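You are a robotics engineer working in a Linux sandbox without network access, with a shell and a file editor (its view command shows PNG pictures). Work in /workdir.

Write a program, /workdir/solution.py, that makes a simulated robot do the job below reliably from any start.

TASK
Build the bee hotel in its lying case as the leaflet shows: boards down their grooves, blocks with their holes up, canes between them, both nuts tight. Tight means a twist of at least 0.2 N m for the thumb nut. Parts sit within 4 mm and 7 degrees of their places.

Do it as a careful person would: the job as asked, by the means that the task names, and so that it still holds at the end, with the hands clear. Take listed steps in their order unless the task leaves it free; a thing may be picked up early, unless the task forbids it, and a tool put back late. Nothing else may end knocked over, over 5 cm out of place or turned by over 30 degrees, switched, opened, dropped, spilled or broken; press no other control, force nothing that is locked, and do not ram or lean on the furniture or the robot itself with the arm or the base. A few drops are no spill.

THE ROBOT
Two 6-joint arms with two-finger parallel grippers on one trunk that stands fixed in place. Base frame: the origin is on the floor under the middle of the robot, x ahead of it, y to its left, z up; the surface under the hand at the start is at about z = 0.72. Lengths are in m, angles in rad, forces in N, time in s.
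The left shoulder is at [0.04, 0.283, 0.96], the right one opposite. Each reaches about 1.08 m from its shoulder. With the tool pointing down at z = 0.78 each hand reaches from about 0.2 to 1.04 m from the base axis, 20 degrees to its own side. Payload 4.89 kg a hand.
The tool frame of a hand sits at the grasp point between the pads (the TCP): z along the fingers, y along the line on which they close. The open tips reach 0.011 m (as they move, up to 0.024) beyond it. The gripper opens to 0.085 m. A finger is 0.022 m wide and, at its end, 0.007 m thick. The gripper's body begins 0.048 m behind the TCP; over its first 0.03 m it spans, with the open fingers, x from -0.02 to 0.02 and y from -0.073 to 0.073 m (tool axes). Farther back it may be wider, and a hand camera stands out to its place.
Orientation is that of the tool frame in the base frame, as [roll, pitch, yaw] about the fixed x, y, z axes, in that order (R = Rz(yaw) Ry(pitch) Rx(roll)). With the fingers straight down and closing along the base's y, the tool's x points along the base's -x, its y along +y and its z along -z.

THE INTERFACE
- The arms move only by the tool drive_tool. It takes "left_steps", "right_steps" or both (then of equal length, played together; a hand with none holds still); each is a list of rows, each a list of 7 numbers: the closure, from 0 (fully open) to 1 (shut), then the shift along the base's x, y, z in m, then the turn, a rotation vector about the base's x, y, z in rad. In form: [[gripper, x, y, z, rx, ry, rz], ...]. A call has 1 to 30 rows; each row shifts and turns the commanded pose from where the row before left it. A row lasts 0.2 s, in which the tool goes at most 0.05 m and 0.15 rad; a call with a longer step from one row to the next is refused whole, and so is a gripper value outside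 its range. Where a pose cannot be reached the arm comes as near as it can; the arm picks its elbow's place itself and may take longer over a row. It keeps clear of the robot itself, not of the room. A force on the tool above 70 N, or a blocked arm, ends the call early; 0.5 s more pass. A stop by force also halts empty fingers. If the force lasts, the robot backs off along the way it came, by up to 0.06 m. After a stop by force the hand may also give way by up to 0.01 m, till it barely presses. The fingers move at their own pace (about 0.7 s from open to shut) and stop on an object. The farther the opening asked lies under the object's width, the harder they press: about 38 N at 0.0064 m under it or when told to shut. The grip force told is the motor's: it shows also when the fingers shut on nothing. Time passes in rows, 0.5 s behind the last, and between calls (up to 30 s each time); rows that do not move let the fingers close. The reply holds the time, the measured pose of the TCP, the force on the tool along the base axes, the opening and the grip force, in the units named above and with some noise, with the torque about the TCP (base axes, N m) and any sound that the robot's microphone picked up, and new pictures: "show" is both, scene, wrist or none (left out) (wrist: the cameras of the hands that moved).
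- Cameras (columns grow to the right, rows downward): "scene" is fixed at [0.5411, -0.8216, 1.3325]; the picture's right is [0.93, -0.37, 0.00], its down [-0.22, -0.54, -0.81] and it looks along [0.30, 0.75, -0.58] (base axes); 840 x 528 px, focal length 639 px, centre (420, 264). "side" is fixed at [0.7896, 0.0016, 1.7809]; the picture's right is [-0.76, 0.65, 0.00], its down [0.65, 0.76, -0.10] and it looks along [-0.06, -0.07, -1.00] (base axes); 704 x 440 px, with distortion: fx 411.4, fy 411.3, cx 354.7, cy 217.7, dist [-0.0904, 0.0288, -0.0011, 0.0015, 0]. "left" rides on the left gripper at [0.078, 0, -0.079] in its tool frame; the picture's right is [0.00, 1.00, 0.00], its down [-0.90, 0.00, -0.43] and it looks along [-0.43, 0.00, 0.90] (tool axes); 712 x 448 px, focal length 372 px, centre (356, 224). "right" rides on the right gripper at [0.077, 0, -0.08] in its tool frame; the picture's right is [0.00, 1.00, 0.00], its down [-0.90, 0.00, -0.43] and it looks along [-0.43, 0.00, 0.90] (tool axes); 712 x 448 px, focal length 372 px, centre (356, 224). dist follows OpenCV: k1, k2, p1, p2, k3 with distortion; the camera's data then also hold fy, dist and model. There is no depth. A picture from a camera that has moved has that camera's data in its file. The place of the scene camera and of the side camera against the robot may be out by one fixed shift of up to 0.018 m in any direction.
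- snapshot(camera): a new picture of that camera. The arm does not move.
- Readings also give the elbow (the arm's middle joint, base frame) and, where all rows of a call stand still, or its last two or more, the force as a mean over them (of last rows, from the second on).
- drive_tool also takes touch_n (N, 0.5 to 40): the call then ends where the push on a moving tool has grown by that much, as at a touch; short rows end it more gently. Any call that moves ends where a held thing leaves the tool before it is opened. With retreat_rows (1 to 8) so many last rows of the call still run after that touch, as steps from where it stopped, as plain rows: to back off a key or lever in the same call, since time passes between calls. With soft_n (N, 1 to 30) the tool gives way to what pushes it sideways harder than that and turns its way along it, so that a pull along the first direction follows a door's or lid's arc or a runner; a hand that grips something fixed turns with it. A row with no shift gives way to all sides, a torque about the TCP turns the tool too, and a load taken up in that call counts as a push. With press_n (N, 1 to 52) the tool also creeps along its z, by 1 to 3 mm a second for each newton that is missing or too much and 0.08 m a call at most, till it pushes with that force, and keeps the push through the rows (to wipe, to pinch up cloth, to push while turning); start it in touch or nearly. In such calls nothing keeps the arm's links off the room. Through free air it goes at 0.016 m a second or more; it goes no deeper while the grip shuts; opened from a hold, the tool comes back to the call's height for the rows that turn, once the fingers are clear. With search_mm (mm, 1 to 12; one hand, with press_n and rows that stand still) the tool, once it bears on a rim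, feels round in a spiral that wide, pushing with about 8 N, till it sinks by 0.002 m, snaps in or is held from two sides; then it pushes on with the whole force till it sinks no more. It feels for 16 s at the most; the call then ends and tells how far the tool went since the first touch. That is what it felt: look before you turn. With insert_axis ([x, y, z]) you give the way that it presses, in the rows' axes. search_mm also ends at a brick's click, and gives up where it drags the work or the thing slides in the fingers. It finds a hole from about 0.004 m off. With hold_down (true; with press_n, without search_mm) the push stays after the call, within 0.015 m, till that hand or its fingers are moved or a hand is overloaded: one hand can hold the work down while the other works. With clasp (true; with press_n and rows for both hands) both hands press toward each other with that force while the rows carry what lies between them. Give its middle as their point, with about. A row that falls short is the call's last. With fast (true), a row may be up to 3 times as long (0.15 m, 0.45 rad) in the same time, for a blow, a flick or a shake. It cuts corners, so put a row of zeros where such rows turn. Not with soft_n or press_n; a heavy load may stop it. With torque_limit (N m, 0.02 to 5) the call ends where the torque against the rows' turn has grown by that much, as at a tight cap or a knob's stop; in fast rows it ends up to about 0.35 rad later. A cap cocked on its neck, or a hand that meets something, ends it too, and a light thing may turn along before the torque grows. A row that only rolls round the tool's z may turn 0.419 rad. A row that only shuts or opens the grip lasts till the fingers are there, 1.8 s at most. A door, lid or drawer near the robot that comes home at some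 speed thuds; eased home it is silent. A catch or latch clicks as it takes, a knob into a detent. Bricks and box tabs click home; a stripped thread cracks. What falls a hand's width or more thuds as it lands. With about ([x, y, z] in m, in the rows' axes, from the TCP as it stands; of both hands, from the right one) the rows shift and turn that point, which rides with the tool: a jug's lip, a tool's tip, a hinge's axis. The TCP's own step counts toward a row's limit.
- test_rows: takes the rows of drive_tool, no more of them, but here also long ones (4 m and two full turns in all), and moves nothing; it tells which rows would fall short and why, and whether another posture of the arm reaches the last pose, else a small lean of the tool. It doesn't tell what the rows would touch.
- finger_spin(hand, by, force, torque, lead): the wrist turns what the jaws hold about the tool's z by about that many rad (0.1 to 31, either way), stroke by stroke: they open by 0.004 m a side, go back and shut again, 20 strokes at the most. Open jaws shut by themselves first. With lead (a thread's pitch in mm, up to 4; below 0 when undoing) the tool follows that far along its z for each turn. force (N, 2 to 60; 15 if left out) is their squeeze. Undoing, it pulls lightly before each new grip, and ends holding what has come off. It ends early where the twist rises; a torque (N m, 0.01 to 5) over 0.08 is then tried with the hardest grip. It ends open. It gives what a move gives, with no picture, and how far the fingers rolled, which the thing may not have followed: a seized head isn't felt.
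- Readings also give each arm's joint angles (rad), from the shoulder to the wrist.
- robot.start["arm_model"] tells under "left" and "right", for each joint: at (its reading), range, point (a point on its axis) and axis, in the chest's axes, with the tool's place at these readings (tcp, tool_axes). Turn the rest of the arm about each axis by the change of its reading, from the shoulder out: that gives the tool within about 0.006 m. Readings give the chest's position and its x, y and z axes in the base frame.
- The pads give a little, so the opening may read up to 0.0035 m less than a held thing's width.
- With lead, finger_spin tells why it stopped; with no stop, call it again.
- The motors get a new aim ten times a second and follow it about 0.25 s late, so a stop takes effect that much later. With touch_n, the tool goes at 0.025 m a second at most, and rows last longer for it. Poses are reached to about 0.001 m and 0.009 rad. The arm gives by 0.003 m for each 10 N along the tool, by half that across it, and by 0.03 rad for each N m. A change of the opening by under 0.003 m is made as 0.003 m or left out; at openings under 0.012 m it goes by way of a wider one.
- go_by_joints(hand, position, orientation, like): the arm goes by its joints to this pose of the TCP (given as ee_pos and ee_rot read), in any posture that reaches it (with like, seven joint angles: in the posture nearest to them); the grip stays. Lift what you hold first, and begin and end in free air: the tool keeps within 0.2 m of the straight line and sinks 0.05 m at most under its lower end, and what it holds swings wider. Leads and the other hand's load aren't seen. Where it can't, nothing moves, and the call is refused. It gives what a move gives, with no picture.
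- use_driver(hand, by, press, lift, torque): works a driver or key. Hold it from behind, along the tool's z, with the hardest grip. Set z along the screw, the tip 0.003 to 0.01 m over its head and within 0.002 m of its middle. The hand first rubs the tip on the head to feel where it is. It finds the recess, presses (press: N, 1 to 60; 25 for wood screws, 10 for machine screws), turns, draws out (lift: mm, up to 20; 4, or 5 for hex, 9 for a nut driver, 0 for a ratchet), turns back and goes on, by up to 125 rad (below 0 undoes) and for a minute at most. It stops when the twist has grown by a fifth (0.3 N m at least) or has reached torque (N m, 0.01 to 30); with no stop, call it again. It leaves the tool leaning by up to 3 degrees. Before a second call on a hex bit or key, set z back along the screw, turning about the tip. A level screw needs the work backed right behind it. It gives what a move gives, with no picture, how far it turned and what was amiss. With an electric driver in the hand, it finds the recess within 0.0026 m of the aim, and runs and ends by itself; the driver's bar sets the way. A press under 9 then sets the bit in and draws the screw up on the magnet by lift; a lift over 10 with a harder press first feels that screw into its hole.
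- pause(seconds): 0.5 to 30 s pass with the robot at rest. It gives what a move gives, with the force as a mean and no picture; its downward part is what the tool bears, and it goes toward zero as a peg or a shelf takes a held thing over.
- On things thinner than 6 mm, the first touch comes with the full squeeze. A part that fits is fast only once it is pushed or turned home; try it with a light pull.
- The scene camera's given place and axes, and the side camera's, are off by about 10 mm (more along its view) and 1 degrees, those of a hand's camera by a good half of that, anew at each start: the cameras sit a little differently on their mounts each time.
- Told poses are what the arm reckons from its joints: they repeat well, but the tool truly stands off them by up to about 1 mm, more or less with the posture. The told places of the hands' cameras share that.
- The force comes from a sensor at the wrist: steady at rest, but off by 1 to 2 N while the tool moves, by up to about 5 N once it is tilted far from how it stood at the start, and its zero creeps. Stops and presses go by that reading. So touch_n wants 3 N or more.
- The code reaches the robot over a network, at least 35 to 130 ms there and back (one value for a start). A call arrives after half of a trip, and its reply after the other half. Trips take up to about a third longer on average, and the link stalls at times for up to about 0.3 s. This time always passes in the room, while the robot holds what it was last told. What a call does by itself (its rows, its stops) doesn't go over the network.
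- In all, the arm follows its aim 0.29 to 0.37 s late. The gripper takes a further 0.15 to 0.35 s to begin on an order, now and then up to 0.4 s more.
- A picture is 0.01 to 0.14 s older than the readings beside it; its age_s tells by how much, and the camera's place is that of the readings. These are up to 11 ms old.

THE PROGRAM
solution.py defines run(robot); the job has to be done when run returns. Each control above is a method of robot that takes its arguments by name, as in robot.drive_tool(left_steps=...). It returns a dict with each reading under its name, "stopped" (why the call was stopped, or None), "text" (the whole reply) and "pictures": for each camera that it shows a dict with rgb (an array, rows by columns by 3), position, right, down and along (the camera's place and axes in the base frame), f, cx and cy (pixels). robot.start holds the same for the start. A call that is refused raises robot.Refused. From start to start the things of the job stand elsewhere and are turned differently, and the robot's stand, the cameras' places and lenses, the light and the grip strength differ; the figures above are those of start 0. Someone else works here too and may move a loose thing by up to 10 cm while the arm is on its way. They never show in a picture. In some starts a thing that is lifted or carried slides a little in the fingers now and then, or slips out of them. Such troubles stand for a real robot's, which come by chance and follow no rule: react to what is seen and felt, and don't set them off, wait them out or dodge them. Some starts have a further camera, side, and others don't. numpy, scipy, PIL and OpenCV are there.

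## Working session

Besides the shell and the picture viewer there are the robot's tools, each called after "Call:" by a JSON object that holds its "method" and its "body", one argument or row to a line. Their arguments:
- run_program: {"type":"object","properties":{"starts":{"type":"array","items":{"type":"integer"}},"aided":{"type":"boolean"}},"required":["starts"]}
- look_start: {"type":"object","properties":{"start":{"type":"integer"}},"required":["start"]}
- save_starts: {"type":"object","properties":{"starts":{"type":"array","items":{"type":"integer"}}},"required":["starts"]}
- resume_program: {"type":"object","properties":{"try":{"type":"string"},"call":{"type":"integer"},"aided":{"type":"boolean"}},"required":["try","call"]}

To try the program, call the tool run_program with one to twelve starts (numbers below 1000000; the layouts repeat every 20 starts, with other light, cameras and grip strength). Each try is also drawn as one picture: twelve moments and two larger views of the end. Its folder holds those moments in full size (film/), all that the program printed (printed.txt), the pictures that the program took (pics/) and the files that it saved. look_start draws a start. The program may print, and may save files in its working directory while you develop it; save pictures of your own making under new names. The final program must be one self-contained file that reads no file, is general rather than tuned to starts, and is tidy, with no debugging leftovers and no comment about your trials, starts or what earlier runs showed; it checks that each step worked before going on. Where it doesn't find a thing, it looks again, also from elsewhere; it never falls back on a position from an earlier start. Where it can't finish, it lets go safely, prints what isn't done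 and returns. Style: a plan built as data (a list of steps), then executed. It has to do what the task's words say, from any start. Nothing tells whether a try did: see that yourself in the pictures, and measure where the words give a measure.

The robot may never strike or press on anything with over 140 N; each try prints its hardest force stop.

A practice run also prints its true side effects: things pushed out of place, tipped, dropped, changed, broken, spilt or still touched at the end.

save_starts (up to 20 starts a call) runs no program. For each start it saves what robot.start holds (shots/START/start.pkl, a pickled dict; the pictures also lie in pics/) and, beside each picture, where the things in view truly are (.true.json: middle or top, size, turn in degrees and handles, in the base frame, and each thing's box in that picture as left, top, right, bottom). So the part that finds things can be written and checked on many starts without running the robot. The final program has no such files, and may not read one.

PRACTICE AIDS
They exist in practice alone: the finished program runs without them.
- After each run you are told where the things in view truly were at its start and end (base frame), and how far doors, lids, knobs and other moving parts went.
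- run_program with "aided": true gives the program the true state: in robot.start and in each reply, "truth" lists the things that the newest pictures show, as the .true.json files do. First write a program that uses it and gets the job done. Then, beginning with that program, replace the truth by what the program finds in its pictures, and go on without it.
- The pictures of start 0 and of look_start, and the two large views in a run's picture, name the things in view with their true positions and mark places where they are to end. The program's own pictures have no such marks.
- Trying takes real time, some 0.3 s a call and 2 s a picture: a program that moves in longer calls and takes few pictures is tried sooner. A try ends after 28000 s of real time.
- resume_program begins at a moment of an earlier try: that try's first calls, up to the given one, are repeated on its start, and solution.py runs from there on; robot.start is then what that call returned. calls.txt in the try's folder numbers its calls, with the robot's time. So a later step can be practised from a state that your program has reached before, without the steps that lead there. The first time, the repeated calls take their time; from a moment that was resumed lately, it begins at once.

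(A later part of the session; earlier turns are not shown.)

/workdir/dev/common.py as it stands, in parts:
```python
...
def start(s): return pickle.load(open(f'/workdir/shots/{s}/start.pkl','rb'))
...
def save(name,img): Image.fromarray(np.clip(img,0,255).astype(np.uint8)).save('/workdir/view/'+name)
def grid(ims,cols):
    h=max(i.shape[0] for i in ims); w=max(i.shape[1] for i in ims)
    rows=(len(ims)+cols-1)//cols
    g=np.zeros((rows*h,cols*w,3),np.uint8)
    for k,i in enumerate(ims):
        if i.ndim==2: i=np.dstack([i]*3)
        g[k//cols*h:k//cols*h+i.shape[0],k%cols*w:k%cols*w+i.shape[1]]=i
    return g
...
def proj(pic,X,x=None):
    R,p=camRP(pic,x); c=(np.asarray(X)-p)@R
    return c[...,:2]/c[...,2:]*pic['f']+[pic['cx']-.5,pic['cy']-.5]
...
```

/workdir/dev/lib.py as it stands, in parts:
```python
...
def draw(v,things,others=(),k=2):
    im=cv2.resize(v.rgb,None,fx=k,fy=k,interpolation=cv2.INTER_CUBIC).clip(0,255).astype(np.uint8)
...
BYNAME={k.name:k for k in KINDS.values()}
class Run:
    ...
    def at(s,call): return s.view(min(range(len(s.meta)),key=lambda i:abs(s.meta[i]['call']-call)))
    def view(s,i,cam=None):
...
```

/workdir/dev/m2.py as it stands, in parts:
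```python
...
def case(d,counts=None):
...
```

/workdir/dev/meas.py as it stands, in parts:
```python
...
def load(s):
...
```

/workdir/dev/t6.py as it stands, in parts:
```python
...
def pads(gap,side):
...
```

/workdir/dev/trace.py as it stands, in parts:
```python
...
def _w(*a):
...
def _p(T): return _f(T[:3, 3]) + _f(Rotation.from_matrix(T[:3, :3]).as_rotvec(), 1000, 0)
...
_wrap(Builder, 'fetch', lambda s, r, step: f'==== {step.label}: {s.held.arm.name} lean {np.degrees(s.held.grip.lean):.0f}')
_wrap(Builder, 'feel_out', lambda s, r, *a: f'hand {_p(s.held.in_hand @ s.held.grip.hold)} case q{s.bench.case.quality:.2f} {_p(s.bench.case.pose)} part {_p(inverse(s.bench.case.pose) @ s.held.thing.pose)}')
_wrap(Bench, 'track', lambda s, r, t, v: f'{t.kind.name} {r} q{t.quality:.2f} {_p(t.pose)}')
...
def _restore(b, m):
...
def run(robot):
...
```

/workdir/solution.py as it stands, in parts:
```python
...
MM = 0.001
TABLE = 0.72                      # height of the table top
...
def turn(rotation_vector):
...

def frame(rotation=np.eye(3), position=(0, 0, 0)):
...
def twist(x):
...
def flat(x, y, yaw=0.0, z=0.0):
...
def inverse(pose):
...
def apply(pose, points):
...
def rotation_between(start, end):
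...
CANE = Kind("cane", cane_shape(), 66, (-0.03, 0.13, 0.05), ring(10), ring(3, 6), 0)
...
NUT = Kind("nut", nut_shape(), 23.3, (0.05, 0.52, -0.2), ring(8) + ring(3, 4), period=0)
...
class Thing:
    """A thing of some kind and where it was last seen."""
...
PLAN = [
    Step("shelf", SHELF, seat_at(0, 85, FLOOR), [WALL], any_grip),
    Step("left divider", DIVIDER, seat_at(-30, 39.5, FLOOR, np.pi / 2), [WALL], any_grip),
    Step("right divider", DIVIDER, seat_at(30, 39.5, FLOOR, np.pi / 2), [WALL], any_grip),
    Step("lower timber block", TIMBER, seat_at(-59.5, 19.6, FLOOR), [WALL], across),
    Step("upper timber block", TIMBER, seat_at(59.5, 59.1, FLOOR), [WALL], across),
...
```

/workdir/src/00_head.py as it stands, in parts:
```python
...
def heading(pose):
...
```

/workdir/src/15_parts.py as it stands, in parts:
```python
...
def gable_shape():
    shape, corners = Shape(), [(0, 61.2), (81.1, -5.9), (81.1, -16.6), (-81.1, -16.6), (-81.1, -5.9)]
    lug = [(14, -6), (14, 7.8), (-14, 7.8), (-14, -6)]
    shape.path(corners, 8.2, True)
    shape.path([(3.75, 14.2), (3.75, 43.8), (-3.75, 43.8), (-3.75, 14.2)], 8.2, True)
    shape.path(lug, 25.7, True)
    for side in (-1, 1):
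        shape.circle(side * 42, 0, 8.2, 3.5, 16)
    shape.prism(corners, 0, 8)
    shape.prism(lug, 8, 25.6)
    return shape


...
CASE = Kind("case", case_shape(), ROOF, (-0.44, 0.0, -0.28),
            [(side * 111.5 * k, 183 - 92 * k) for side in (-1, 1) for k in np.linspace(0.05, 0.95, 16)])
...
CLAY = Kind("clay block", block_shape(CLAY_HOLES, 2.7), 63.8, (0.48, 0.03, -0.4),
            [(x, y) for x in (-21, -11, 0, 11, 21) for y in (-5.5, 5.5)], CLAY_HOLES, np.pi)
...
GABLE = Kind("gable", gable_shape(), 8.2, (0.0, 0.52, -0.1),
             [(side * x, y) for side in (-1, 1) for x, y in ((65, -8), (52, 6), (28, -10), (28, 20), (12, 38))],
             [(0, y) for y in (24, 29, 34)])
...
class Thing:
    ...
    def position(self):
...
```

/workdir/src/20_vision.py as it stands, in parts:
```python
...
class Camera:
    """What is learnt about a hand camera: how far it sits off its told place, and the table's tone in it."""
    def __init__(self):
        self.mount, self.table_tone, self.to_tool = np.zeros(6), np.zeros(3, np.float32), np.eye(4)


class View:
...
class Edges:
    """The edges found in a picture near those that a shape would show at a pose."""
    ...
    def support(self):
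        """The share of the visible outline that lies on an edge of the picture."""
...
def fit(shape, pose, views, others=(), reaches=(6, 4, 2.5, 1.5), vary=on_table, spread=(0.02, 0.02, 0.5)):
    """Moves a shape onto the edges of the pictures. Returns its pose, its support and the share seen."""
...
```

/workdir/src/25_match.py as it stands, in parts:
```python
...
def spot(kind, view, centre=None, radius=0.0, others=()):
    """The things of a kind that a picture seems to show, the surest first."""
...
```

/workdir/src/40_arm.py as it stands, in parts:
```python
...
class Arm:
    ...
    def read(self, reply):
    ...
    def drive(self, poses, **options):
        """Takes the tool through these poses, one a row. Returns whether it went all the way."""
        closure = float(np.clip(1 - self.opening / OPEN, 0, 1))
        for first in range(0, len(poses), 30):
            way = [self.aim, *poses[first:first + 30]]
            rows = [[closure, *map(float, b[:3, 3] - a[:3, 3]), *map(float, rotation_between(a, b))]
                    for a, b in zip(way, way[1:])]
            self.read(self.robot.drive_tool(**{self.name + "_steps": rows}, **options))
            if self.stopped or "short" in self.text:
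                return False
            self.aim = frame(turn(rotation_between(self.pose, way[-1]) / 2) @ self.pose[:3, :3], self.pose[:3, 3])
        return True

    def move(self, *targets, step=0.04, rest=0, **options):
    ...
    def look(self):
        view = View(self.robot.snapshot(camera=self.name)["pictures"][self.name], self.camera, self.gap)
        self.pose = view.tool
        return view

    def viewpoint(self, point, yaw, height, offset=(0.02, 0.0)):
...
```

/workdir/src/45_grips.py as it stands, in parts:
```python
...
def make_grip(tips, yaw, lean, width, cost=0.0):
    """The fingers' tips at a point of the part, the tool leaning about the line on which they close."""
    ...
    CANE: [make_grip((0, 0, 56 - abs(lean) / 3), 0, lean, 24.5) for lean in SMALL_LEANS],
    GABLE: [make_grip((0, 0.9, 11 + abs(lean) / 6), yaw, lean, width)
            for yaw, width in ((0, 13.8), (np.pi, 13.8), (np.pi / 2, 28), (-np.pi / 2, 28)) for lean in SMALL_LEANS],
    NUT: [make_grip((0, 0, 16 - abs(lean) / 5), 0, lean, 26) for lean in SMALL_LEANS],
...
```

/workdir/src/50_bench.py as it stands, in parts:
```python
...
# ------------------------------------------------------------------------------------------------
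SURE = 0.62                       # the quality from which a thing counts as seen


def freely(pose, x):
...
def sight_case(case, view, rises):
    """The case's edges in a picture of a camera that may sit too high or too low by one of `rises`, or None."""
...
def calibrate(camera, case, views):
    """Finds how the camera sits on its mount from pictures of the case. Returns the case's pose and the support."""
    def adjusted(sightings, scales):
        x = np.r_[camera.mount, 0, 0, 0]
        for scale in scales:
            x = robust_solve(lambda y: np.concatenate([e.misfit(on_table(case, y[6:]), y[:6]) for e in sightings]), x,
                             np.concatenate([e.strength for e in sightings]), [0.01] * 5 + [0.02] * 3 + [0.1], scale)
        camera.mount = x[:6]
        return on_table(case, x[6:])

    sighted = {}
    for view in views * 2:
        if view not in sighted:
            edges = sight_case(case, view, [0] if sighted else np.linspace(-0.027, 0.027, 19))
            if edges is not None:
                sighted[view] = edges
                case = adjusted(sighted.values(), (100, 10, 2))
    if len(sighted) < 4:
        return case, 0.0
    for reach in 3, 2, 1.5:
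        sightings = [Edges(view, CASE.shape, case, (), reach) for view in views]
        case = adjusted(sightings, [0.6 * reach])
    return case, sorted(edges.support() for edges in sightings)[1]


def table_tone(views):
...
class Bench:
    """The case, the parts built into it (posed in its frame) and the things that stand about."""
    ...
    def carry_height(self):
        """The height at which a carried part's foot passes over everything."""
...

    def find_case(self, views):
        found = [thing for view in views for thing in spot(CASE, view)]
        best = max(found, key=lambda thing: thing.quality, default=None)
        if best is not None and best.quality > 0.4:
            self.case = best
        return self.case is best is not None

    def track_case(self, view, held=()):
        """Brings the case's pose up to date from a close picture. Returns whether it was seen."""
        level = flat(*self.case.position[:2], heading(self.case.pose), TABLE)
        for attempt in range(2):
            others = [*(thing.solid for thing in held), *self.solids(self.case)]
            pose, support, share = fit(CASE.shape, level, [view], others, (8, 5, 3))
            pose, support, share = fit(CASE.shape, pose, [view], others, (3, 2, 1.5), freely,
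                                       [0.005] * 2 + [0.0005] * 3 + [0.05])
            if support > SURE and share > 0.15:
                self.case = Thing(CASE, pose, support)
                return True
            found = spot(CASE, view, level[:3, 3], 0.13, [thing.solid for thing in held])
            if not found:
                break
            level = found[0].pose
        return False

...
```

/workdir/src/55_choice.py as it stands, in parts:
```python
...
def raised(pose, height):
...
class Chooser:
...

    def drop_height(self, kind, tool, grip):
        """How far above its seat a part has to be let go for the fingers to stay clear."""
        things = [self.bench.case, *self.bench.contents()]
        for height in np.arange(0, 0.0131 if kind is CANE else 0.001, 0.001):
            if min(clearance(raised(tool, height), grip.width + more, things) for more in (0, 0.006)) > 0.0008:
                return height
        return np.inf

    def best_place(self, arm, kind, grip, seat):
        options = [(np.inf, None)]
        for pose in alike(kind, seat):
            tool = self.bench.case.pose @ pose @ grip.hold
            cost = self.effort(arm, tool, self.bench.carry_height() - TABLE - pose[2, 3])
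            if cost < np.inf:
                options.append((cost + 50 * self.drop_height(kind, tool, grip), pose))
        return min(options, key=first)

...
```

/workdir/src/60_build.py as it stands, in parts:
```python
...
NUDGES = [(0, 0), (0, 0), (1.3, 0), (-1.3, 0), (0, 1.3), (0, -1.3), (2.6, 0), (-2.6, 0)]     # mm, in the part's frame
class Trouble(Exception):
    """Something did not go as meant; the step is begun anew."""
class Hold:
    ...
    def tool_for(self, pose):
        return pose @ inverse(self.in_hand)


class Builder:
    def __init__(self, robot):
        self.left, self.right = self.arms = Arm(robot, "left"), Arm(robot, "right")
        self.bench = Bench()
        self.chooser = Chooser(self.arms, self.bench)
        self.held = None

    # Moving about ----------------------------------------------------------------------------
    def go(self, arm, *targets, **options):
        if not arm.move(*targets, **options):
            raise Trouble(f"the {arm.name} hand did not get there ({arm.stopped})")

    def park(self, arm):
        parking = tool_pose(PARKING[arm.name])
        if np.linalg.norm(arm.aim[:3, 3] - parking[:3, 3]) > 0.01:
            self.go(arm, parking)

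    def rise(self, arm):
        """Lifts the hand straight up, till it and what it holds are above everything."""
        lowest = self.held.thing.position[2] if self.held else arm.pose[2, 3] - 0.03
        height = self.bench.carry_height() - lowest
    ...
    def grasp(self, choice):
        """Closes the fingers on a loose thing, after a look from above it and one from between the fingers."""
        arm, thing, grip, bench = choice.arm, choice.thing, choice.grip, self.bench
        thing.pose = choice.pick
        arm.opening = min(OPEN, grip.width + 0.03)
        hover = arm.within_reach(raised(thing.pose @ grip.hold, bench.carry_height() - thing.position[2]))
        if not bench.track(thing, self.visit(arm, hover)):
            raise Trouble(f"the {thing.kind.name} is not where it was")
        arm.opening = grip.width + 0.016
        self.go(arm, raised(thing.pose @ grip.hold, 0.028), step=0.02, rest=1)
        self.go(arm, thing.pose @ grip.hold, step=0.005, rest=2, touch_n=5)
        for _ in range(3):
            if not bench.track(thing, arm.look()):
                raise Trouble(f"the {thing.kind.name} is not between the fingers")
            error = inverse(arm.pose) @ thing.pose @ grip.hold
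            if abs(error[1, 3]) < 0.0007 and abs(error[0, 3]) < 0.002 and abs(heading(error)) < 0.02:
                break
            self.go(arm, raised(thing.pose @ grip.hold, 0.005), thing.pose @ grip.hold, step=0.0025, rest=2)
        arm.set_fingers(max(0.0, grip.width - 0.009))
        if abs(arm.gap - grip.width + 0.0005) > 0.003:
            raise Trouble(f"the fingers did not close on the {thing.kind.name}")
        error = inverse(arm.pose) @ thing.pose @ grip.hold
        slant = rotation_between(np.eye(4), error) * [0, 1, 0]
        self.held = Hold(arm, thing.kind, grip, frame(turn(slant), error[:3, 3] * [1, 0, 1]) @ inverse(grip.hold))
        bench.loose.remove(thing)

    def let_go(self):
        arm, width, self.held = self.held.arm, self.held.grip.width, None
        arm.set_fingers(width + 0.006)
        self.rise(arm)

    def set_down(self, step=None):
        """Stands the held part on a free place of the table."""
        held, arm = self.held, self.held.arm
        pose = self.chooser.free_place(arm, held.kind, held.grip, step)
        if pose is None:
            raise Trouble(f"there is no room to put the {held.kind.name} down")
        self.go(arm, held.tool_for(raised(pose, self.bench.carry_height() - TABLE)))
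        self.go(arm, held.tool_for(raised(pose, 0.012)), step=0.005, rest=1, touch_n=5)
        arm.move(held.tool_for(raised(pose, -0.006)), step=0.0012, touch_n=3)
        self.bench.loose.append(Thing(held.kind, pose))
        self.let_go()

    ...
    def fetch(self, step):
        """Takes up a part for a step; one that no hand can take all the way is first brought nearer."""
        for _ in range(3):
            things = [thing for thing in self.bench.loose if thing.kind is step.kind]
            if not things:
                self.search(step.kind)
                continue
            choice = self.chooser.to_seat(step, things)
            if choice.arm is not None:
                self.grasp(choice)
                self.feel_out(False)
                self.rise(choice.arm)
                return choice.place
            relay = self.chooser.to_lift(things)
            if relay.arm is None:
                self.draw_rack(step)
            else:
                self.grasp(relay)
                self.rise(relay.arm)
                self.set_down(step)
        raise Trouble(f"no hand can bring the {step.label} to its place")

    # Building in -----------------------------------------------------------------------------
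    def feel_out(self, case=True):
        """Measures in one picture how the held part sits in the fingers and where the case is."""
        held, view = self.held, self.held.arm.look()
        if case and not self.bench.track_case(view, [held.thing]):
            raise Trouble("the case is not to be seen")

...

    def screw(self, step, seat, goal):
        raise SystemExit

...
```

```bash
cd /workdir/dev; cat > t.py <<'E'
from lib import *
ims=[]
for r,c in (('011_start21',361),('011_start21',370),('011_start38',344),('011_start38',353)):
    R=Run(r); v=R.at(c); m=v.m; C=m['case']
    held=v.tool@m['held'][1] if m['held'] else [T for k,T in m['loose'] if k=='gable'][0]
    oth=[(CASE.shape,C),(GABLE.shape,held)]+[(BYNAME[k].shape,C@T) for k,T in m['built'].values()]
    ims.append(draw(v,oth[:2],oth,1.3)); print(m['call'],m['by'])
save('a.png',grid(ims,2))
E
python t.py; cd ..;  dev/lg 011 38 340 364 165
```

```text
360 grasp
370 feel_out
344 grasp
353 feel_out
[340 567.6] r n15 (525.0 -321.0 840.7) e (-0.2 0.1 0.7) (-2 -2 -1) F (0.5 0.2 -0.4) Mz 0.00 g44.0/0 
[341 567.6] track gable True q0.92 (525.5 -321.2 720.0)(0 0 1617)
[342 569.4] r n4 (524.7 -321.7 783.0) e (0.1 -0.4 0.2) (-2 -2 -1) F (0.4 -0.3 -0.3) Mz 0.00 g30.0/0 
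[343 571.8] r n8 to5 (525.3 -321.2 754.1) e (0.7 0.1 -0.7) (-2 -2 -1) F (0.5 0.4 -0.6) Mz 0.00 g30.0/0 
[344 571.8] track gable True q0.88 (525.6 -321.0 720.0)(0 0 1617)
[345 574.3] r n1 (525.4 -321.2 754.2) e (0.1 0.0 0.1) (-1 -1 -1) F (0.4 0.3 -0.6) Mz 0.00 g12.0/24 
[346 574.3] feel_out hand (0.2 0.0 -0.6)(0 2 0) case q0.87 (600.0 -45.2 719.7)(0 -0 -1688) part (283.4 -41.8 0.6)(-1 1 -2979)
[347 576.0] r n4 (524.9 -320.9 784.3) e (-0.5 0.3 0.1) (3 5 -0) F (0.6 0.1 -1.0) Mz -0.01 g12.0/25 part (282.1 -41.7 30.4)(-6 -6 -2980) 
[348 577.2] r n2 (525.0 -321.0 839.5) e (0.1 -0.1 0.3) (2 2 -0) F (0.7 0.4 -0.8) Mz -0.01 g12.0/24 part (282.2 -41.6 85.6)(-6 -6 -2980) 
[348 577.2] fetch ==== gable: right lean 0
[349 583.1] r n26 (708.6 -58.7 838.7) e (-1.5 -0.8 -0.4) (5 -2 -2) F (0.0 0.2 -0.4) Mz -0.01 g12.0/24 part (0.8 108.6 84.8)(1 5 -2) 
[350 583.1] feel_out hand (0.2 0.0 -0.6)(0 2 0) case q0.86 (599.5 -44.4 720.0)(0 0 -1686) part (0.7 108.3 84.9)(2 4 -4)
[351 584.3] r n1 (710.0 -57.0 836.5) e (0.4 -0.1 0.8) (-4 2 5) F (-0.2 0.3 -0.4) Mz 0.00 g12.0/24 part (0.2 110.3 82.3)(-2 -4 5) 
[352 586.4] r n7 (709.9 -56.9 828.0) e (0.3 0.0 -0.7) (-2 2 5) F (0.3 0.6 -0.6) Mz 0.01 g12.0/25 part (0.0 110.2 73.8)(-2 -2 5) 
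[353 586.4] feel_out hand (0.2 0.0 -0.6)(0 2 0) case q0.86 (599.5 -44.5 719.8)(0 0 -1686) part (-1.1 109.2 74.2)(-1 -3 5)
[354 588.8] r n7 to5 (710.1 -56.6 822.4) e (0.4 0.4 3.9) (1 2 -2) F (0.3 -0.4 1.5) Mz 0.01 g12.0/25 part (-0.5 110.3 68.4)(-3 1 -2) @7 TOUCH
[355 589.8] r n1 (709.9 -56.7 826.2) e (-0.2 -0.1 -0.3) (0 0 0) F (0.4 0.4 -0.7) Mz 0.00 g12.0/25 part (-0.4 110.1 72.2)(-3 1 -2) 
[356 591.0] r n2 (709.4 -57.5 835.5) e (-0.3 -0.5 -0.0) (1 2 -2) F (0.7 0.1 -1.1) Mz -0.01 g12.0/24 part (0.5 109.7 81.5)(-3 1 -2) 
[357 592.9] r n6 (709.6 -57.2 829.1) e (-0.1 -0.2 0.6) (1 2 -2) F (0.1 0.1 -0.7) Mz 0.01 g12.0/24 part (0.2 109.9 75.1)(-3 1 -2) 
[358 592.9] feel_out hand (0.2 0.0 -0.6)(0 2 0) case q0.84 (599.4 -44.5 719.8)(0 0 -1686) part (-1.0 108.9 75.1)(0 1 -1)
[359 594.0] r n1 to8 (709.6 -56.9 826.7) e (0.0 0.1 0.2) (-3 -6 -2) F (0.5 0.3 -0.3) Mz 0.00 g12.0/24 part (0.0 110.2 72.7)(7 -2 -2) 
[360 595.7] r n6 to5 (709.9 -56.8 822.4) e (0.3 0.2 3.9) (-1 -7 -2) F (0.4 -0.3 0.6) Mz 0.01 g12.0/24 part (-0.2 110.5 68.4)(7 -0 -2) @5 TOUCH
[361 596.6] r n1 (709.6 -56.8 826.3) e (-0.3 0.0 -0.2) (-2 0 0) F (0.6 -0.4 -1.0) Mz -0.01 g12.0/25 part (-0.1 110.2 72.3)(7 -2 -2) 
[362 597.8] r n2 (709.2 -57.8 835.3) e (-0.2 0.5 -0.2) (2 1 7) F (0.9 0.3 -1.2) Mz 0.00 g12.0/24 part (0.8 109.7 81.3)(-2 2 7) 
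[363 599.8] r n6 (709.6 -58.7 829.1) e (0.2 -0.4 0.6) (2 1 7) F (0.3 0.2 -0.8) Mz 0.00 g12.0/24 part (1.7 110.2 75.1)(-2 2 7) 
[364 599.8] feel_out hand (0.2 0.0 -0.6)(0 2 0) case q0.77 (599.3 -44.2 720.1)(-0 -0 -1689) part (0.8 109.0 75.1)(-0 1 10)
```

View /workdir/view/a.png

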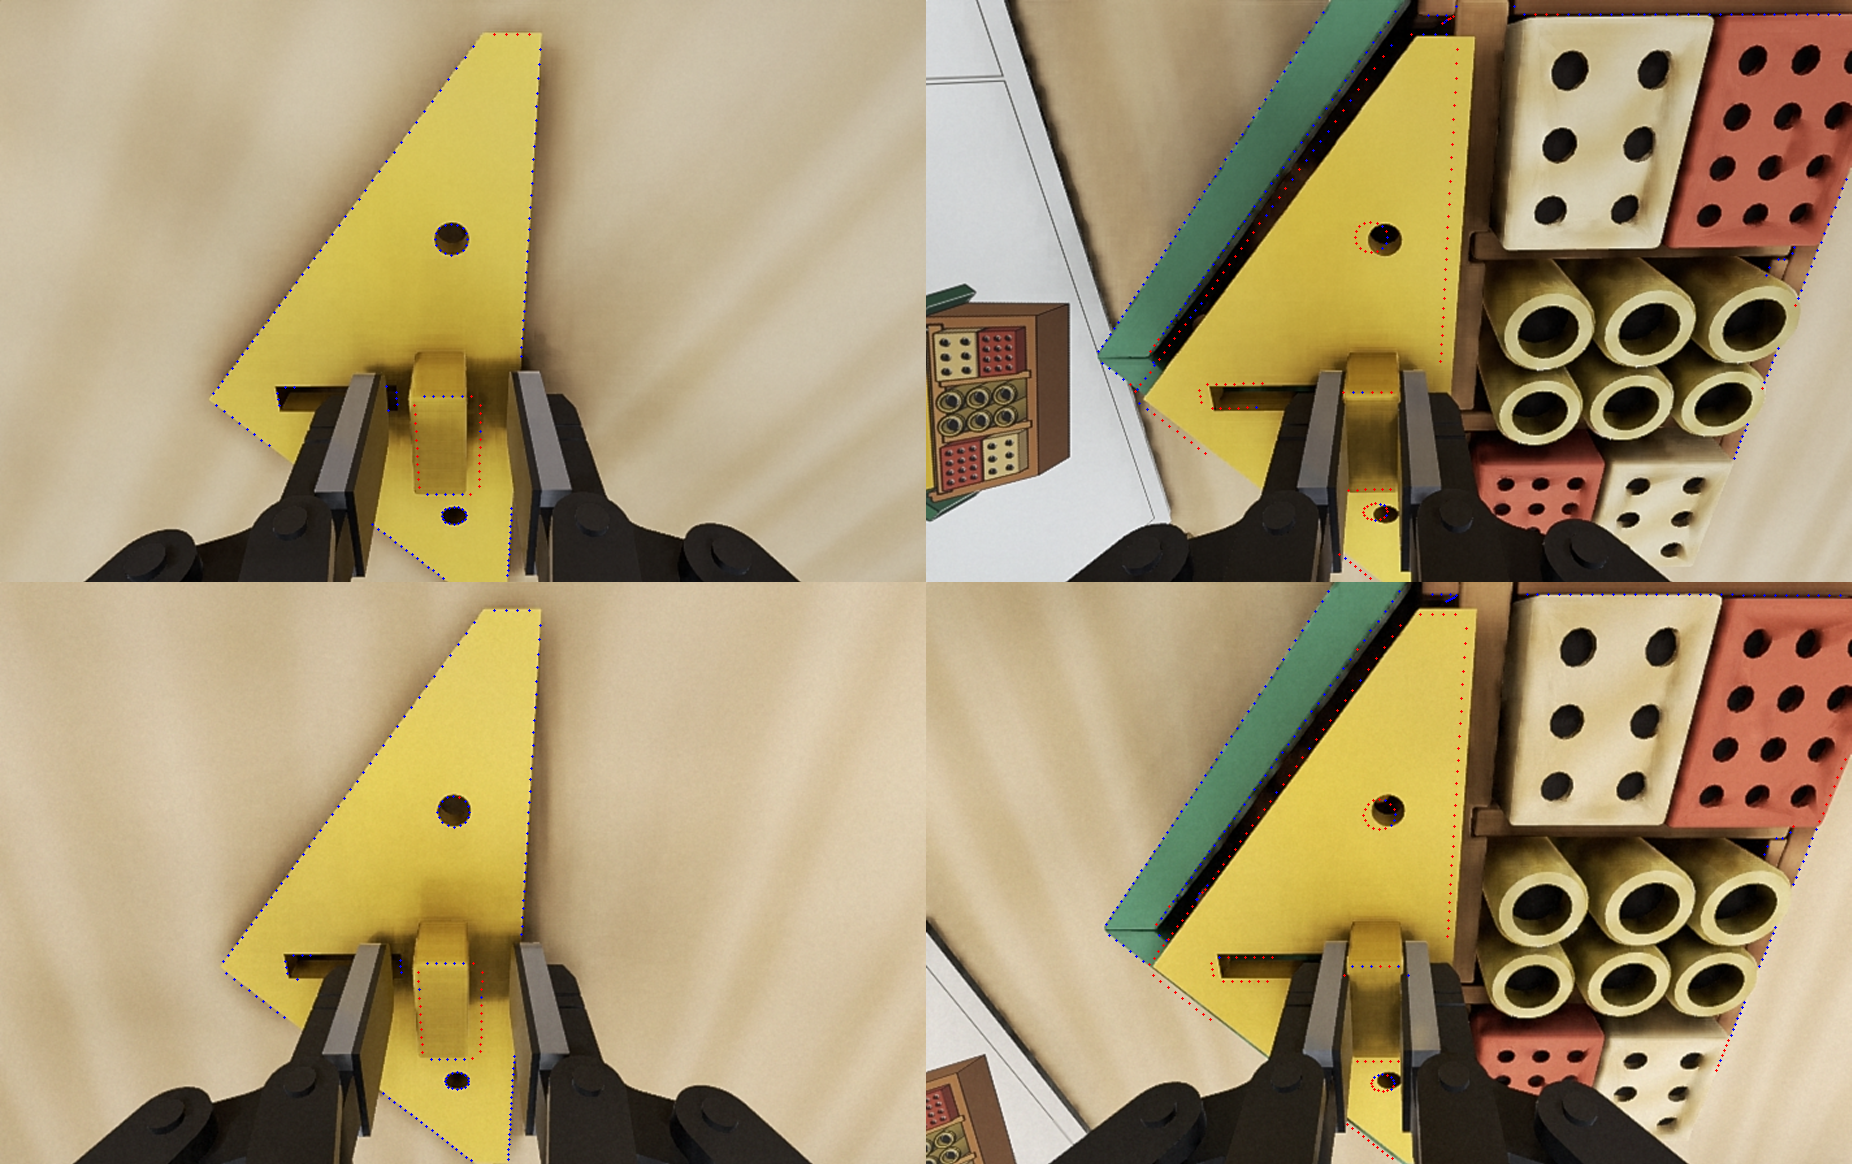

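```bash
cd /workdir; python - <<'E'
p='/workdir/src/15_parts.py'; s=open(p).read()
s=s.replace("lug = [(14, -6), (14, 7.8), (-14, 7.8), (-14, -6)]","lug = [(14, -4), (14, 8), (-14, 8), (-14, -4)]")
open(p,'w').write(s)
p='/workdir/src/45_grips.py'; s=open(p).read()
s=s.replace("make_grip((0, 0.9, 11","make_grip((0, 2, 11").replace("(0, 13.8), (np.pi, 13.8)","(0, 12), (np.pi, 12)")
open(p,'w').write(s)
E
cd dev; cat > t.py <<'E'
from lib import *
R=Run('011_start29'); cam=Camera(); V=[R.view(i,cam) for i in range(11)]
cam.table_tone=table_tone(V[:4]); b=Bench(); b.find_case(V[:4]); print(b.case.position,heading(b.case.pose),b.case.quality)
C=b.case.pose
c,s=calibrate(cam,C,V[4:]); print(c[:3,3],s,cam.mount*1e3,[round(Edges(v,CASE.shape,c,(),1.5).support(),2) for v in V[4:]])
ims=[draw(V[k],[(CASE.shape,c)],(),1) for k in (5,7)]
R=Run('011_start33'); 
for i in (2,3):
    v=R.view(i); v.camera.mount=R.meta[30]['cams']['right'][0]; v.camera.table_tone=R.meta[30]['cams']['right'][1]; ims.append(v.rgb); print([(t.position[:2].round(3),round(t.quality,2)) for t in spot(CLAY,v)[:3]])
save('a.png',grid(ims,2))
E
python t.py
```

```text
[ 0.847 -0.361  0.72 ] 0.02374475662425737 0.5241088366364085
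[ 0.847 -0.361  0.72 ] 0.0 [0. 0. 0. 0. 0. 0.] [0.1, 0.16, 0.11, 0.1, 0.18, 0.14, 0.15]
[(array([ 0.923, -0.306]), np.float64(0.74)), (array([ 0.976, -0.334]), np.float64(0.57)), (array([ 0.967, -0.336]), np.float64(0.5))]
[(array([ 0.909, -0.306]), np.float64(0.47)), (array([ 0.901, -0.295]), np.float64(0.36)), (array([ 0.9  , -0.305]), np.float64(0.34))]
```

View /workdir/view/a.png

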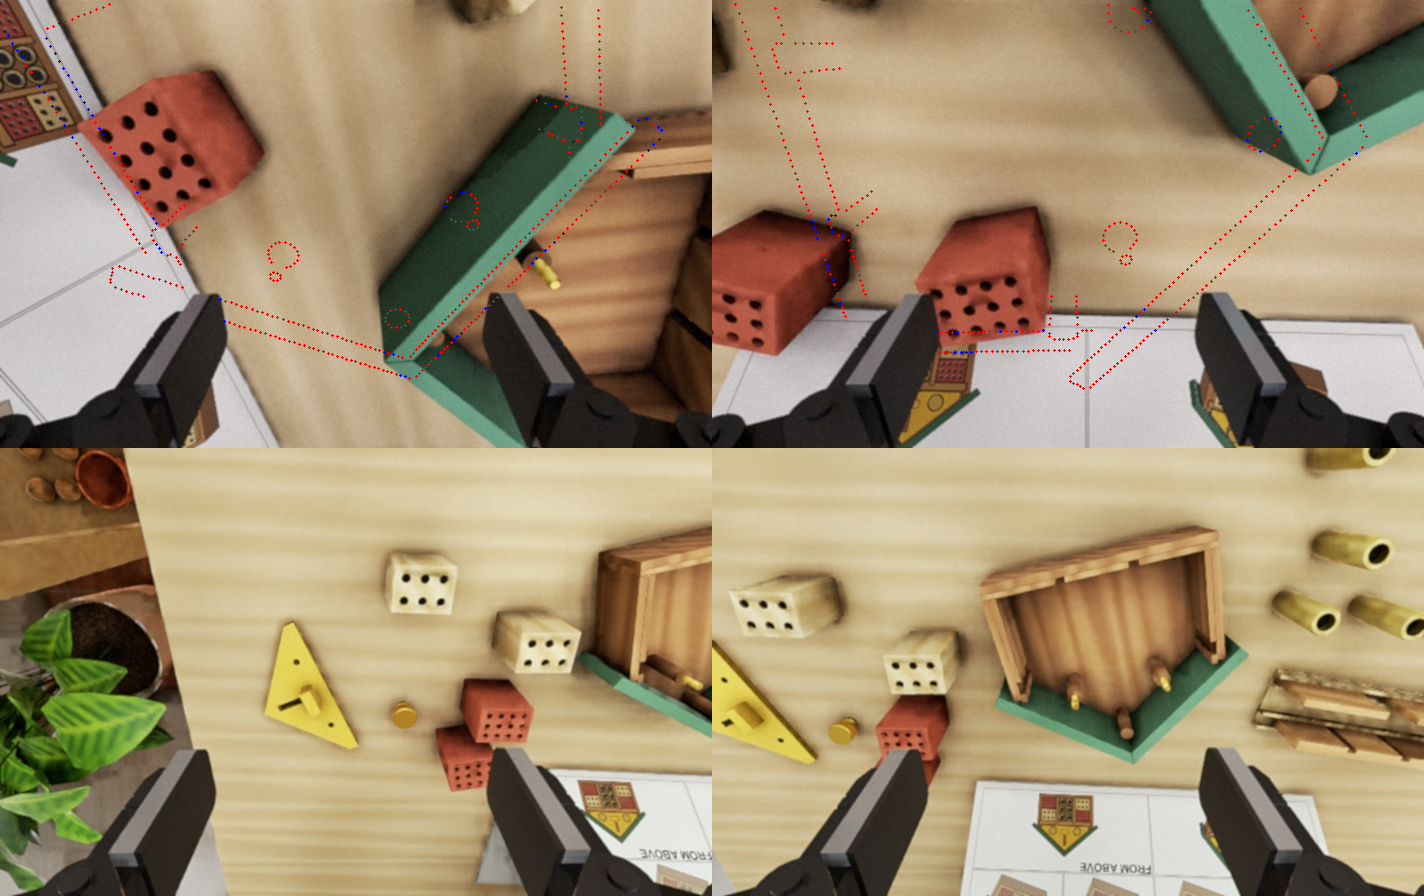

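```bash
cd /workdir/dev; ls ../runs/011_start6/film; cat > t.py <<'E'
from lib import *
fs=sorted(glob.glob('/workdir/runs/011_start6/film/*'))
im=np.array(Image.open(fs[-1]).convert('RGB')); print(im.shape)
pic=start(6)['pictures']['scene']; u=proj(pic,[.731,.273,.732]).astype(int); print(u)
a=[np.array(Image.open(f).convert('RGB'))[max(0,u[1]-40):u[1]+40,u[0]-60:u[0]+60] for f in fs[-3:] if 'png' in f or 'jpg' in f]
save('a.png',cv2.resize(grid(a,3),None,fx=3,fy=3,interpolation=cv2.INTER_CUBIC))
E
python t.py
```

```text
00_0s.png
01_37s.png
02_80s.png
03_137s.png
04_200s.png
05_248s.png
06_345s.png
07_426s.png
08_588s.png
09_728s.png
10_945s.png
11_1013s.png
(400, 640, 3)
[480 182]
```

View /workdir/view/a.png

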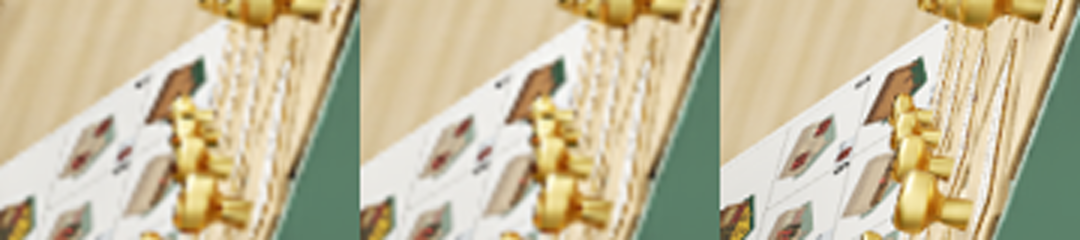

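```bash
cd /workdir/dev; cat > t.py <<'E'
from lib import *
fs=sorted(glob.glob('/workdir/runs/011_start6/film/*'))
pic=start(6)['pictures']['scene']; k=640/pic['rgb'].shape[1]; u=(proj(pic,[.745,.29,.732])*k).astype(int); print(u)
a=[np.array(Image.open(f).convert('RGB'))[max(0,u[1]-25):u[1]+25,u[0]-40:u[0]+40] for f in fs[-2:]]
save('a.png',cv2.resize(grid(a,2),None,fx=5,fy=5,interpolation=cv2.INTER_CUBIC))
E
python t.py
```

```text
[372 136]
```

View /workdir/view/a.png

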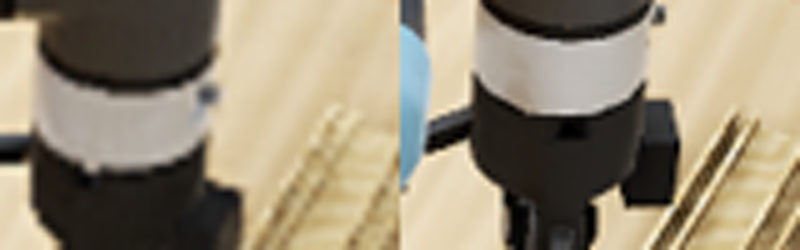

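```bash
cd /workdir
python - <<'E'
p='/workdir/src/40_arm.py'; s=open(p).read()
s=s.replace('''            self.aim = frame(turn(rotation_between(self.pose, way[-1]) / 2) @ self.pose[:3, :3], self.pose[:3, 3])
        return True
''','''            if "press_n" not in options:
                self.aim = way[-1]
        return True

    def trim(self):
        """Lets the next move count from where the tool truly rests. Turns within the wrist's play are let be."""
        rotation = self.aim[:3, :3] if np.linalg.norm(rotation_between(self.aim, self.pose)) < 0.009 else self.pose[:3, :3]
        ahead = np.array([0, 0, 0.05])
        self.aim = frame(rotation, apply(self.pose, ahead) - rotation @ ahead)
''')
s=s.replace('''        self.pose = view.tool
        return view''','''        self.pose = view.tool
        self.trim()
        return view''')
open(p,'w').write(s)

p='/workdir/src/55_choice.py'; s=open(p).read()
s=s.replace('''    def drop_height(self, kind, tool, grip):''','''    def drop_height(self, tool, grip, most=0.013):''')
s=s.replace("np.arange(0, 0.0131 if kind is CANE else 0.001, 0.001)","np.arange(0, most + 0.0005, 0.001)")
s=s.replace("self.drop_height(kind, tool, grip), pose","self.drop_height(tool, grip, 0.013 * (kind is CANE)), pose")
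open(p,'w').write(s)

p='/workdir/src/50_bench.py'; s=open(p).read()
a=s.index('    def find_case('); b=s.index('    def track_case(')
s=s[:a]+'''    def find_case(self, views):
        """Finds the case in pictures of a camera that needn't be calibrated yet."""
        found = [(thing, view) for view in views for thing in spot(CASE, view)[:3]]
        for thing, view in sorted(found, key=lambda pair: -pair[0].quality)[:8]:
            if sight_case(thing.pose, view, RISES) is not None:
                self.case = thing
                return True
        return False

'''+s[b:]
s=s.replace("[0] if sighted else np.linspace(-0.027, 0.027, 19)","[0] if sighted else RISES")
s=s.replace('''counts as seen
''','''counts as seen
RISES = np.linspace(-0.027, 0.027, 19)    # how much too high or too low an uncalibrated camera may sit
''')
open(p,'w').write(s)

p='/workdir/src/60_build.py'; s=open(p).read()
s=s.replace('''        return pose @ inverse(self.in_hand)

''','''        return pose @ inverse(self.in_hand)

    def measure(self, view):
        """Brings `in_hand` up to date: the part may have slid or swung between the pads."""
        def vary(pose, x):
            return view.tool @ twist(x) @ inverse(view.tool) @ pose

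        def fitted(pose, reaches):
            return fit(self.kind.shape, pose, [view], (), reaches, vary,
                       (0.003, 0.001, 0.003, 0.01 if self.kind is CANE else 1e-4, 0.03, 1e-4))[:2]

        known = view.tool @ self.in_hand
        pose, support = fitted(known, (4, 3, 2))
        slides = [fitted(vary(known, (0, 0, z * MM, 0, swing, 0)), (6, 4, 2.5))
                  for z in (-7, -3, 3, 6, 9, 13) for swing in (0, -0.07, 0.07, -0.2, 0.2)]
        slid, slid_support = fitted(max(slides, key=lambda result: result[1])[0], (3, 2, 2))
        if slid_support > support + 0.03:
            pose, support = slid, slid_support
        if support > 0.5:
            self.in_hand = inverse(view.tool) @ pose
        return support

''')
s=s.replace('''        if not arm.move(*targets, **options):
            raise Trouble(f"the {arm.name} hand did not get there ({arm.stopped})")
''','''        if not self.feel(arm, *targets, **options):
            raise Trouble(f"the {arm.name} hand did not get there ({arm.stopped})")

    def feel(self, arm, *targets, **options):
        """A move that may end at a touch. Returns whether it went all the way."""
        arrived = arm.move(*targets, **options)
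        if self.held and self.held.arm is arm and ("left the tool" in (arm.stopped or "")
                                                   or arm.gap < self.held.grip.width - 0.005):
            self.dropped, self.held = self.held.thing, None
            raise Trouble(f"the {self.dropped.kind.name} slipped from the fingers")
        return arrived
''')
s=s.replace("        self.held = None\n\n    # Moving","        self.held, self.dropped = None, None\n\n    # Moving")
s=s.replace("        arm.move(held.tool_for(raised(pose, -0.006))","        self.feel(arm, held.tool_for(raised(pose, -0.006))")
s=s.replace('''        self.go(arm, held.tool_for(raised(pose, self.bench.carry_height() - TABLE)))
''','''        self.go(arm, held.tool_for(raised(pose, self.bench.carry_height() - TABLE)), rest=3)
        held.measure(arm.look())
''')
s=s.replace('''        self.go(arm, raised(thing.pose @ grip.hold, 0.028), step=0.02, rest=1)
''','''        self.go(arm, raised(thing.pose @ grip.hold, 0.028), step=0.02, rest=2)
        arm.trim()
''')
s=s.replace('''        bench.loose.remove(thing)

    def let_go''','''        bench.loose.remove(thing)
        if not arm.camera.centred and thing.kind is not NUT:
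            self.centre_camera()

    def centre_camera(self):
        """A part just gripped lies midway between the pads; the camera's sideways place is set by that."""
        held, camera = self.held, self.held.arm.camera
        gripped, view = held.in_hand, held.arm.look()
        if held.measure(view) > SURE:
            camera.mount[0] -= np.clip((held.in_hand @ held.grip.hold)[1, 3], -0.002, 0.002)
            camera.centred = True
        held.in_hand = gripped

    def let_go''')
s=s.replace("                self.feel_out(False)\n","")
a=s.index('    def feel_out('); b=s.index('    def screw(')
s=s[:a]+'''    def feel_out(self):
        """Measures in one picture how the held part sits in the fingers and where the case is."""
        held, view = self.held, self.held.arm.look()
        held.quality = held.measure(view)
        if not self.bench.track_case(view, [held.thing]):
            raise Trouble("the case is not to be seen")

    def insert(self, step, seat):
        held, arm, bench = self.held, self.held.arm, self.bench

        def goal(level, nudge=(0, 0)):
            """The tool's pose with the part's foot at a level of the case, in mm."""
            return held.tool_for(bench.case.pose @ seat @ flat(*np.multiply(nudge, MM), z=level * MM - seat[2, 3]))

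        def level():
            return (inverse(bench.case.pose) @ held.thing.pose)[2, 3] / MM

        def lower(nudge):
            drop = min(0.013, self.chooser.drop_height(goal(seat[2, 3] / MM), held.grip))
            bottom = (seat[2, 3] + drop) / MM
            for rim in step.rims:
                if not self.feel(arm, goal(rim + 2.5, nudge), goal(max(rim - 4, bottom + 1), nudge), step=0.0016, touch_n=5):
                    return False
            if level() > bottom + 7:
                self.feel(arm, goal(bottom + 4), step=0.004, touch_n=10)
            for force in 5, 12:
                if level() > bottom + 12:
                    break
                self.feel(arm, goal(bottom - 3 * (drop == 0)), step=0.0015, touch_n=force)
                if level() < bottom + 1.8:
                    return True
            return False

        self.go(arm, goal((bench.carry_height() - TABLE) / MM + 6), rest=3)
        self.feel_out()
        for nudge in NUDGES:
            if level() < step.rims[0] + 13:
                self.go(arm, raised(arm.aim, (step.rims[0] + 16 - level()) * MM), step=0.006)
            self.go(arm, goal(step.rims[0] + 13, nudge), step=0.006)
            self.go(arm, goal(step.rims[0] + 7, nudge), step=0.002, rest=3)
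            self.feel_out()
            if step.kind is NUT:
                return self.screw(step, seat, goal)
            if lower(nudge):
                bench.built[step.label] = Thing(step.kind, seat)
                self.let_go()
                return
        raise Trouble(f"the {step.label} does not go in")

'''+s[b:]
open(p,'w').write(s)
p='/workdir/src/20_vision.py'; s=open(p).read()
s=s.replace("np.zeros(3, np.float32), np.eye(4)\n","np.zeros(3, np.float32), np.eye(4)\n        self.centred = False\n")
open(p,'w').write(s)
p='/workdir/dev/trace.py'; s=open(p).read()
s=s.replace("f'hand {_p(s.held.in_hand","f'hand q{s.held.quality:.2f} {_p(s.held.in_hand")
open(p,'w').write(s)
E
cat > dev/res.py <<'E'
# usage: res.py RUN_startS CALL body.py  -> solution.py that resumes with the state of the last picture at or before CALL
import sys,pickle,base64,subprocess
M=pickle.load(open(f'/workdir/runs/{sys.argv[1]}/views.pkl','rb')); m=[x for x in M if x['call']<=int(sys.argv[2])][-1]; m={k:v for k,v in m.items() if k!='truth'}
print('resume at call',m['call'],m['by'],'held',m['held'] and m['held'][0],list(m['built']))
open('/tmp/res_extra.py','w').write(f"\nimport base64\n_M=pickle.loads(base64.b64decode({base64.b64encode(pickle.dumps(m))!r}))\n"+open(sys.argv[3]).read())
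subprocess.run(['/workdir/dev/mk.sh','dev/trace.py','/tmp/res_extra.py'],cwd='/workdir')
E
cat > dev/x3.py <<'E'
def _run(robot):
    B=Builder(robot); _restore(B,_M); step=PLAN[-2]; held=B.held; arm=held.arm; bench=B.bench
    B.feel_out()
    P=inverse(bench.case.pose)@held.thing.pose; seat=flat(-.042,.110,heading(P),.0582)
    goal=lambda l: held.tool_for(bench.case.pose@raised(seat,l*MM-seat[2,3]))
    B.go(arm,goal(84),step=.004); B.go(arm,goal(76),step=.002,rest=3); B.feel_out()
    B.feel(arm,goal(71),goal(56),step=.0012,touch_n=4); arm.look()
    for k in range(8):
        rep=robot.finger_spin(hand=arm.name,by=6.28,force=15,torque=0.07,lead=1.0); arm.read(rep)
        _w('LEVEL',(inverse(bench.case.pose)@held.thing.pose)[2,3]); arm.look()
        if 'rolled 6' not in rep['text'] and k>0 and 'twist' in rep['text']: break
E
python dev/res.py 011_start54 417 dev/x3.py; tail -3 runs/011_start54/calls.txt | cut -c1-150
```

```text
resume at call 417 feel_out held nut ['shelf', 'left divider', 'right divider', 'lower timber block', 'upper timber block', 'upper clay block', 'lower clay block', 'first cane', 'second cane', 'third cane', 'fourth cane', 'fifth cane', 'sixth cane', 'gable']
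415 672.8 s drive_tool
416 674.7 s drive_tool
417 674.8 s snapshot
```

Call:
{"method": "resume_program", "body": {
  "try": "011_start54",
  "call": 417
}}

```text
start 54: the program ran to its end; ended at 721 s after 22 calls; force stops 0; side effects: bh nut1 is still touched; picture: runs/012_start54/film.png
truly, at the start (base frame, m): hotel case middle [0.768, -0.175, 0.754], turned -179.0 degrees; grooved shelf middle [0.939, 0.109, 0.75], turned -88.0 degrees; divider middle [0.889, 0.167, 0.75], turned -88.0 degrees; divider middle [0.892, 0.047, 0.75], turned -88.0 degrees; timber block middle [0.841, -0.364, 0.752], turned -100.0 degrees; timber block middle [0.855, -0.469, 0.752], turned -87.0 degrees; clay block middle [0.925, -0.327, 0.752], turned -90.0 degrees; clay block middle [0.946, -0.4, 0.752], turned -90.0 degrees; bamboo cane middle [0.71, -0.028, 0.753], turned -58.0 degrees; bamboo cane middle [0.76, 0.045, 0.753], turned -95.0 degrees; bamboo cane middle [0.705, 0.11, 0.753], turned -120.0 degrees; bamboo cane middle [0.811, -0.017, 0.753], turned -95.0 degrees; bamboo cane middle [0.653, 0.073, 0.753], turned -80.0 degrees; bamboo cane middle [0.828, 0.141, 0.753], turned 68.0 degrees; yellow gable middle [0.651, -0.383, 0.733], turned 127.0 degrees; thumb nut middle [0.758, 0.26, 0.732], turned -91.0 degrees
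truly, at the end (base frame, m): hotel case middle [0.768, -0.174, 0.754], turned -179.0 degrees; grooved shelf middle [0.768, -0.17, 0.753], turned -179.0 degrees; divider middle [0.797, -0.123, 0.753], turned -89.0 degrees; divider middle [0.737, -0.126, 0.753], turned 91.0 degrees; timber block middle [0.826, -0.102, 0.76], turned 1.0 degrees; timber block middle [0.707, -0.144, 0.76], turned 2.0 degrees; clay block middle [0.826, -0.141, 0.76], turned 1.0 degrees; clay block middle [0.706, -0.105, 0.76], turned 1.0 degrees; bamboo cane middle [0.754, -0.124, 0.761], turned -59.0 degrees; bamboo cane middle [0.755, -0.151, 0.761], turned -106.0 degrees; bamboo cane middle [0.78, -0.15, 0.761], turned -130.0 degrees; bamboo cane middle [0.779, -0.123, 0.761], turned -34.0 degrees; bamboo cane middle [0.753, -0.098, 0.761], turned -93.0 degrees; bamboo cane middle [0.779, -0.097, 0.761], turned 51.0 degrees; yellow gable middle [0.768, -0.216, 0.783], turned -179.0 degrees; thumb nut middle [0.758, 0.26, 0.732], turned -91.0 degrees
troubles None
```

```bash
cd /workdir; dev/lg 012 54 0 999 420; grep -n "nut" runs/012_start54/printed.txt | cut -c1-200 | head
```

```text
[418 0.0] feel_out hand q0.87 (-5.0 1.2 3.8)(0 42 -0) case q0.88 (764.7 -82.7 720.1)(0 0 -3114) part (-46.3 109.4 71.2)(69 4 -3140)
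[419 676.8] r n4 (804.7 -191.8 846.6) e (0.2 1.0 -0.4) (-4 -2 -1) F (-0.3 0.0 -0.5) Mz -0.04 g26.0/23 part (-42.3 109.2 83.6)(2 -6 3142) 
[420 678.9] r n7 (804.6 -191.8 838.2) e (0.1 1.0 -0.8) (-4 -2 -1) F (0.3 0.6 0.1) Mz -0.02 g26.0/22 part (-42.2 109.2 75.2)(2 -6 3142) 
[421 678.9] feel_out hand q0.85 (-5.2 1.1 4.0)(0 43 -0) case q0.89 (764.7 -82.6 719.9)(0 0 -3114) part (-42.5 109.5 75.1)(-0 7 -3141)
[422 682.5] r n17 to4 (804.7 -192.9 827.2) e (0.3 -0.2 8.1) (-4 -1 -1) F (0.3 0.8 1.7) Mz -0.01 g26.0/23 part (-42.4 110.4 64.1)(1 -6 3142) @13 TOUCH
[424 704.6] finger_spin {'hand': 'right', 'by': 6.28, 'force': 15, 'torque': 0.07, 'lead': 1.0} (803.2 -190.8 832.2) F (-0.4 0.0 0.5) M (0.00 -0.01 -0.03) g 0.0 j6 -0.424 | fingers rolled: 2.618 / strokes: 2 / stopped: the grip shut on nothing
[424 704.6] LEVEL 0.0691275948275083
[426 706.9] finger_spin {'hand': 'right', 'by': 6.28, 'force': 15, 'torque': 0.07, 'lead': 1.0} (803.2 -190.9 832.2) F (-0.2 0.5 0.6) M (-0.09 0.01 -0.04) g 0.0 j6 -0.424 | fingers rolled: 0.0 / strokes: 0 / stopped: the jaws are shut, and hold nothing
[426 706.9] LEVEL 0.06913291469172556
[428 709.2] finger_spin {'hand': 'right', 'by': 6.28, 'force': 15, 'torque': 0.07, 'lead': 1.0} (803.2 -190.9 832.2) F (-0.1 -0.1 0.5) M (0.00 0.03 -0.03) g 0.0 j6 -0.424 | fingers rolled: 0.0 / strokes: 0 / stopped: the jaws are shut, and hold nothing
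[428 709.2] LEVEL 0.06913291469172556
[430 711.5] finger_spin {'hand': 'right', 'by': 6.28, 'force': 15, 'torque': 0.07, 'lead': 1.0} (803.2 -190.9 832.2) F (-0.1 0.1 0.3) M (-0.02 0.03 -0.03) g 0.0 j6 -0.424 | fingers rolled: 0.0 / strokes: 0 / stopped: the jaws are shut, and hold nothing
[430 711.5] LEVEL 0.06913291469172556
[432 713.8] finger_spin {'hand': 'right', 'by': 6.28, 'force': 15, 'torque': 0.07, 'lead': 1.0} (803.2 -190.9 832.2) F (-0.3 0.2 0.7) M (-0.04 0.00 -0.04) g 0.0 j6 -0.424 | fingers rolled: 0.0 / strokes: 0 / stopped: the jaws are shut, and hold nothing
[432 713.8] LEVEL 0.06913291469172556
[434 716.1] finger_spin {'hand': 'right', 'by': 6.28, 'force': 15, 'torque': 0.07, 'lead': 1.0} (803.2 -190.9 832.2) F (0.0 0.1 0.6) M (-0.02 0.06 -0.04) g 0.0 j6 -0.424 | fingers rolled: 0.0 / strokes: 0 / stopped: the jaws are shut, and hold nothing
[434 716.1] LEVEL 0.06913291469172556
[436 718.5] finger_spin {'hand': 'right', 'by': 6.28, 'force': 15, 'torque': 0.07, 'lead': 1.0} (803.2 -190.9 832.2) F (-0.3 0.6 0.6) M (-0.08 0.00 -0.04) g 0.0 j6 -0.424 | fingers rolled: 0.0 / strokes: 0 / stopped: the jaws are shut, and hold nothing
[436 718.5] LEVEL 0.06913291469172556
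[438 720.8] finger_spin {'hand': 'right', 'by': 6.28, 'force': 15, 'torque': 0.07, 'lead': 1.0} (803.2 -190.9 832.2) F (0.0 0.4 0.8) M (-0.07 0.05 -0.03) g 0.0 j6 -0.424 | fingers rolled: 0.0 / strokes: 0 / stopped: the jaws are shut, and hold nothing
[438 720.8] LEVEL 0.06913291469172556
```

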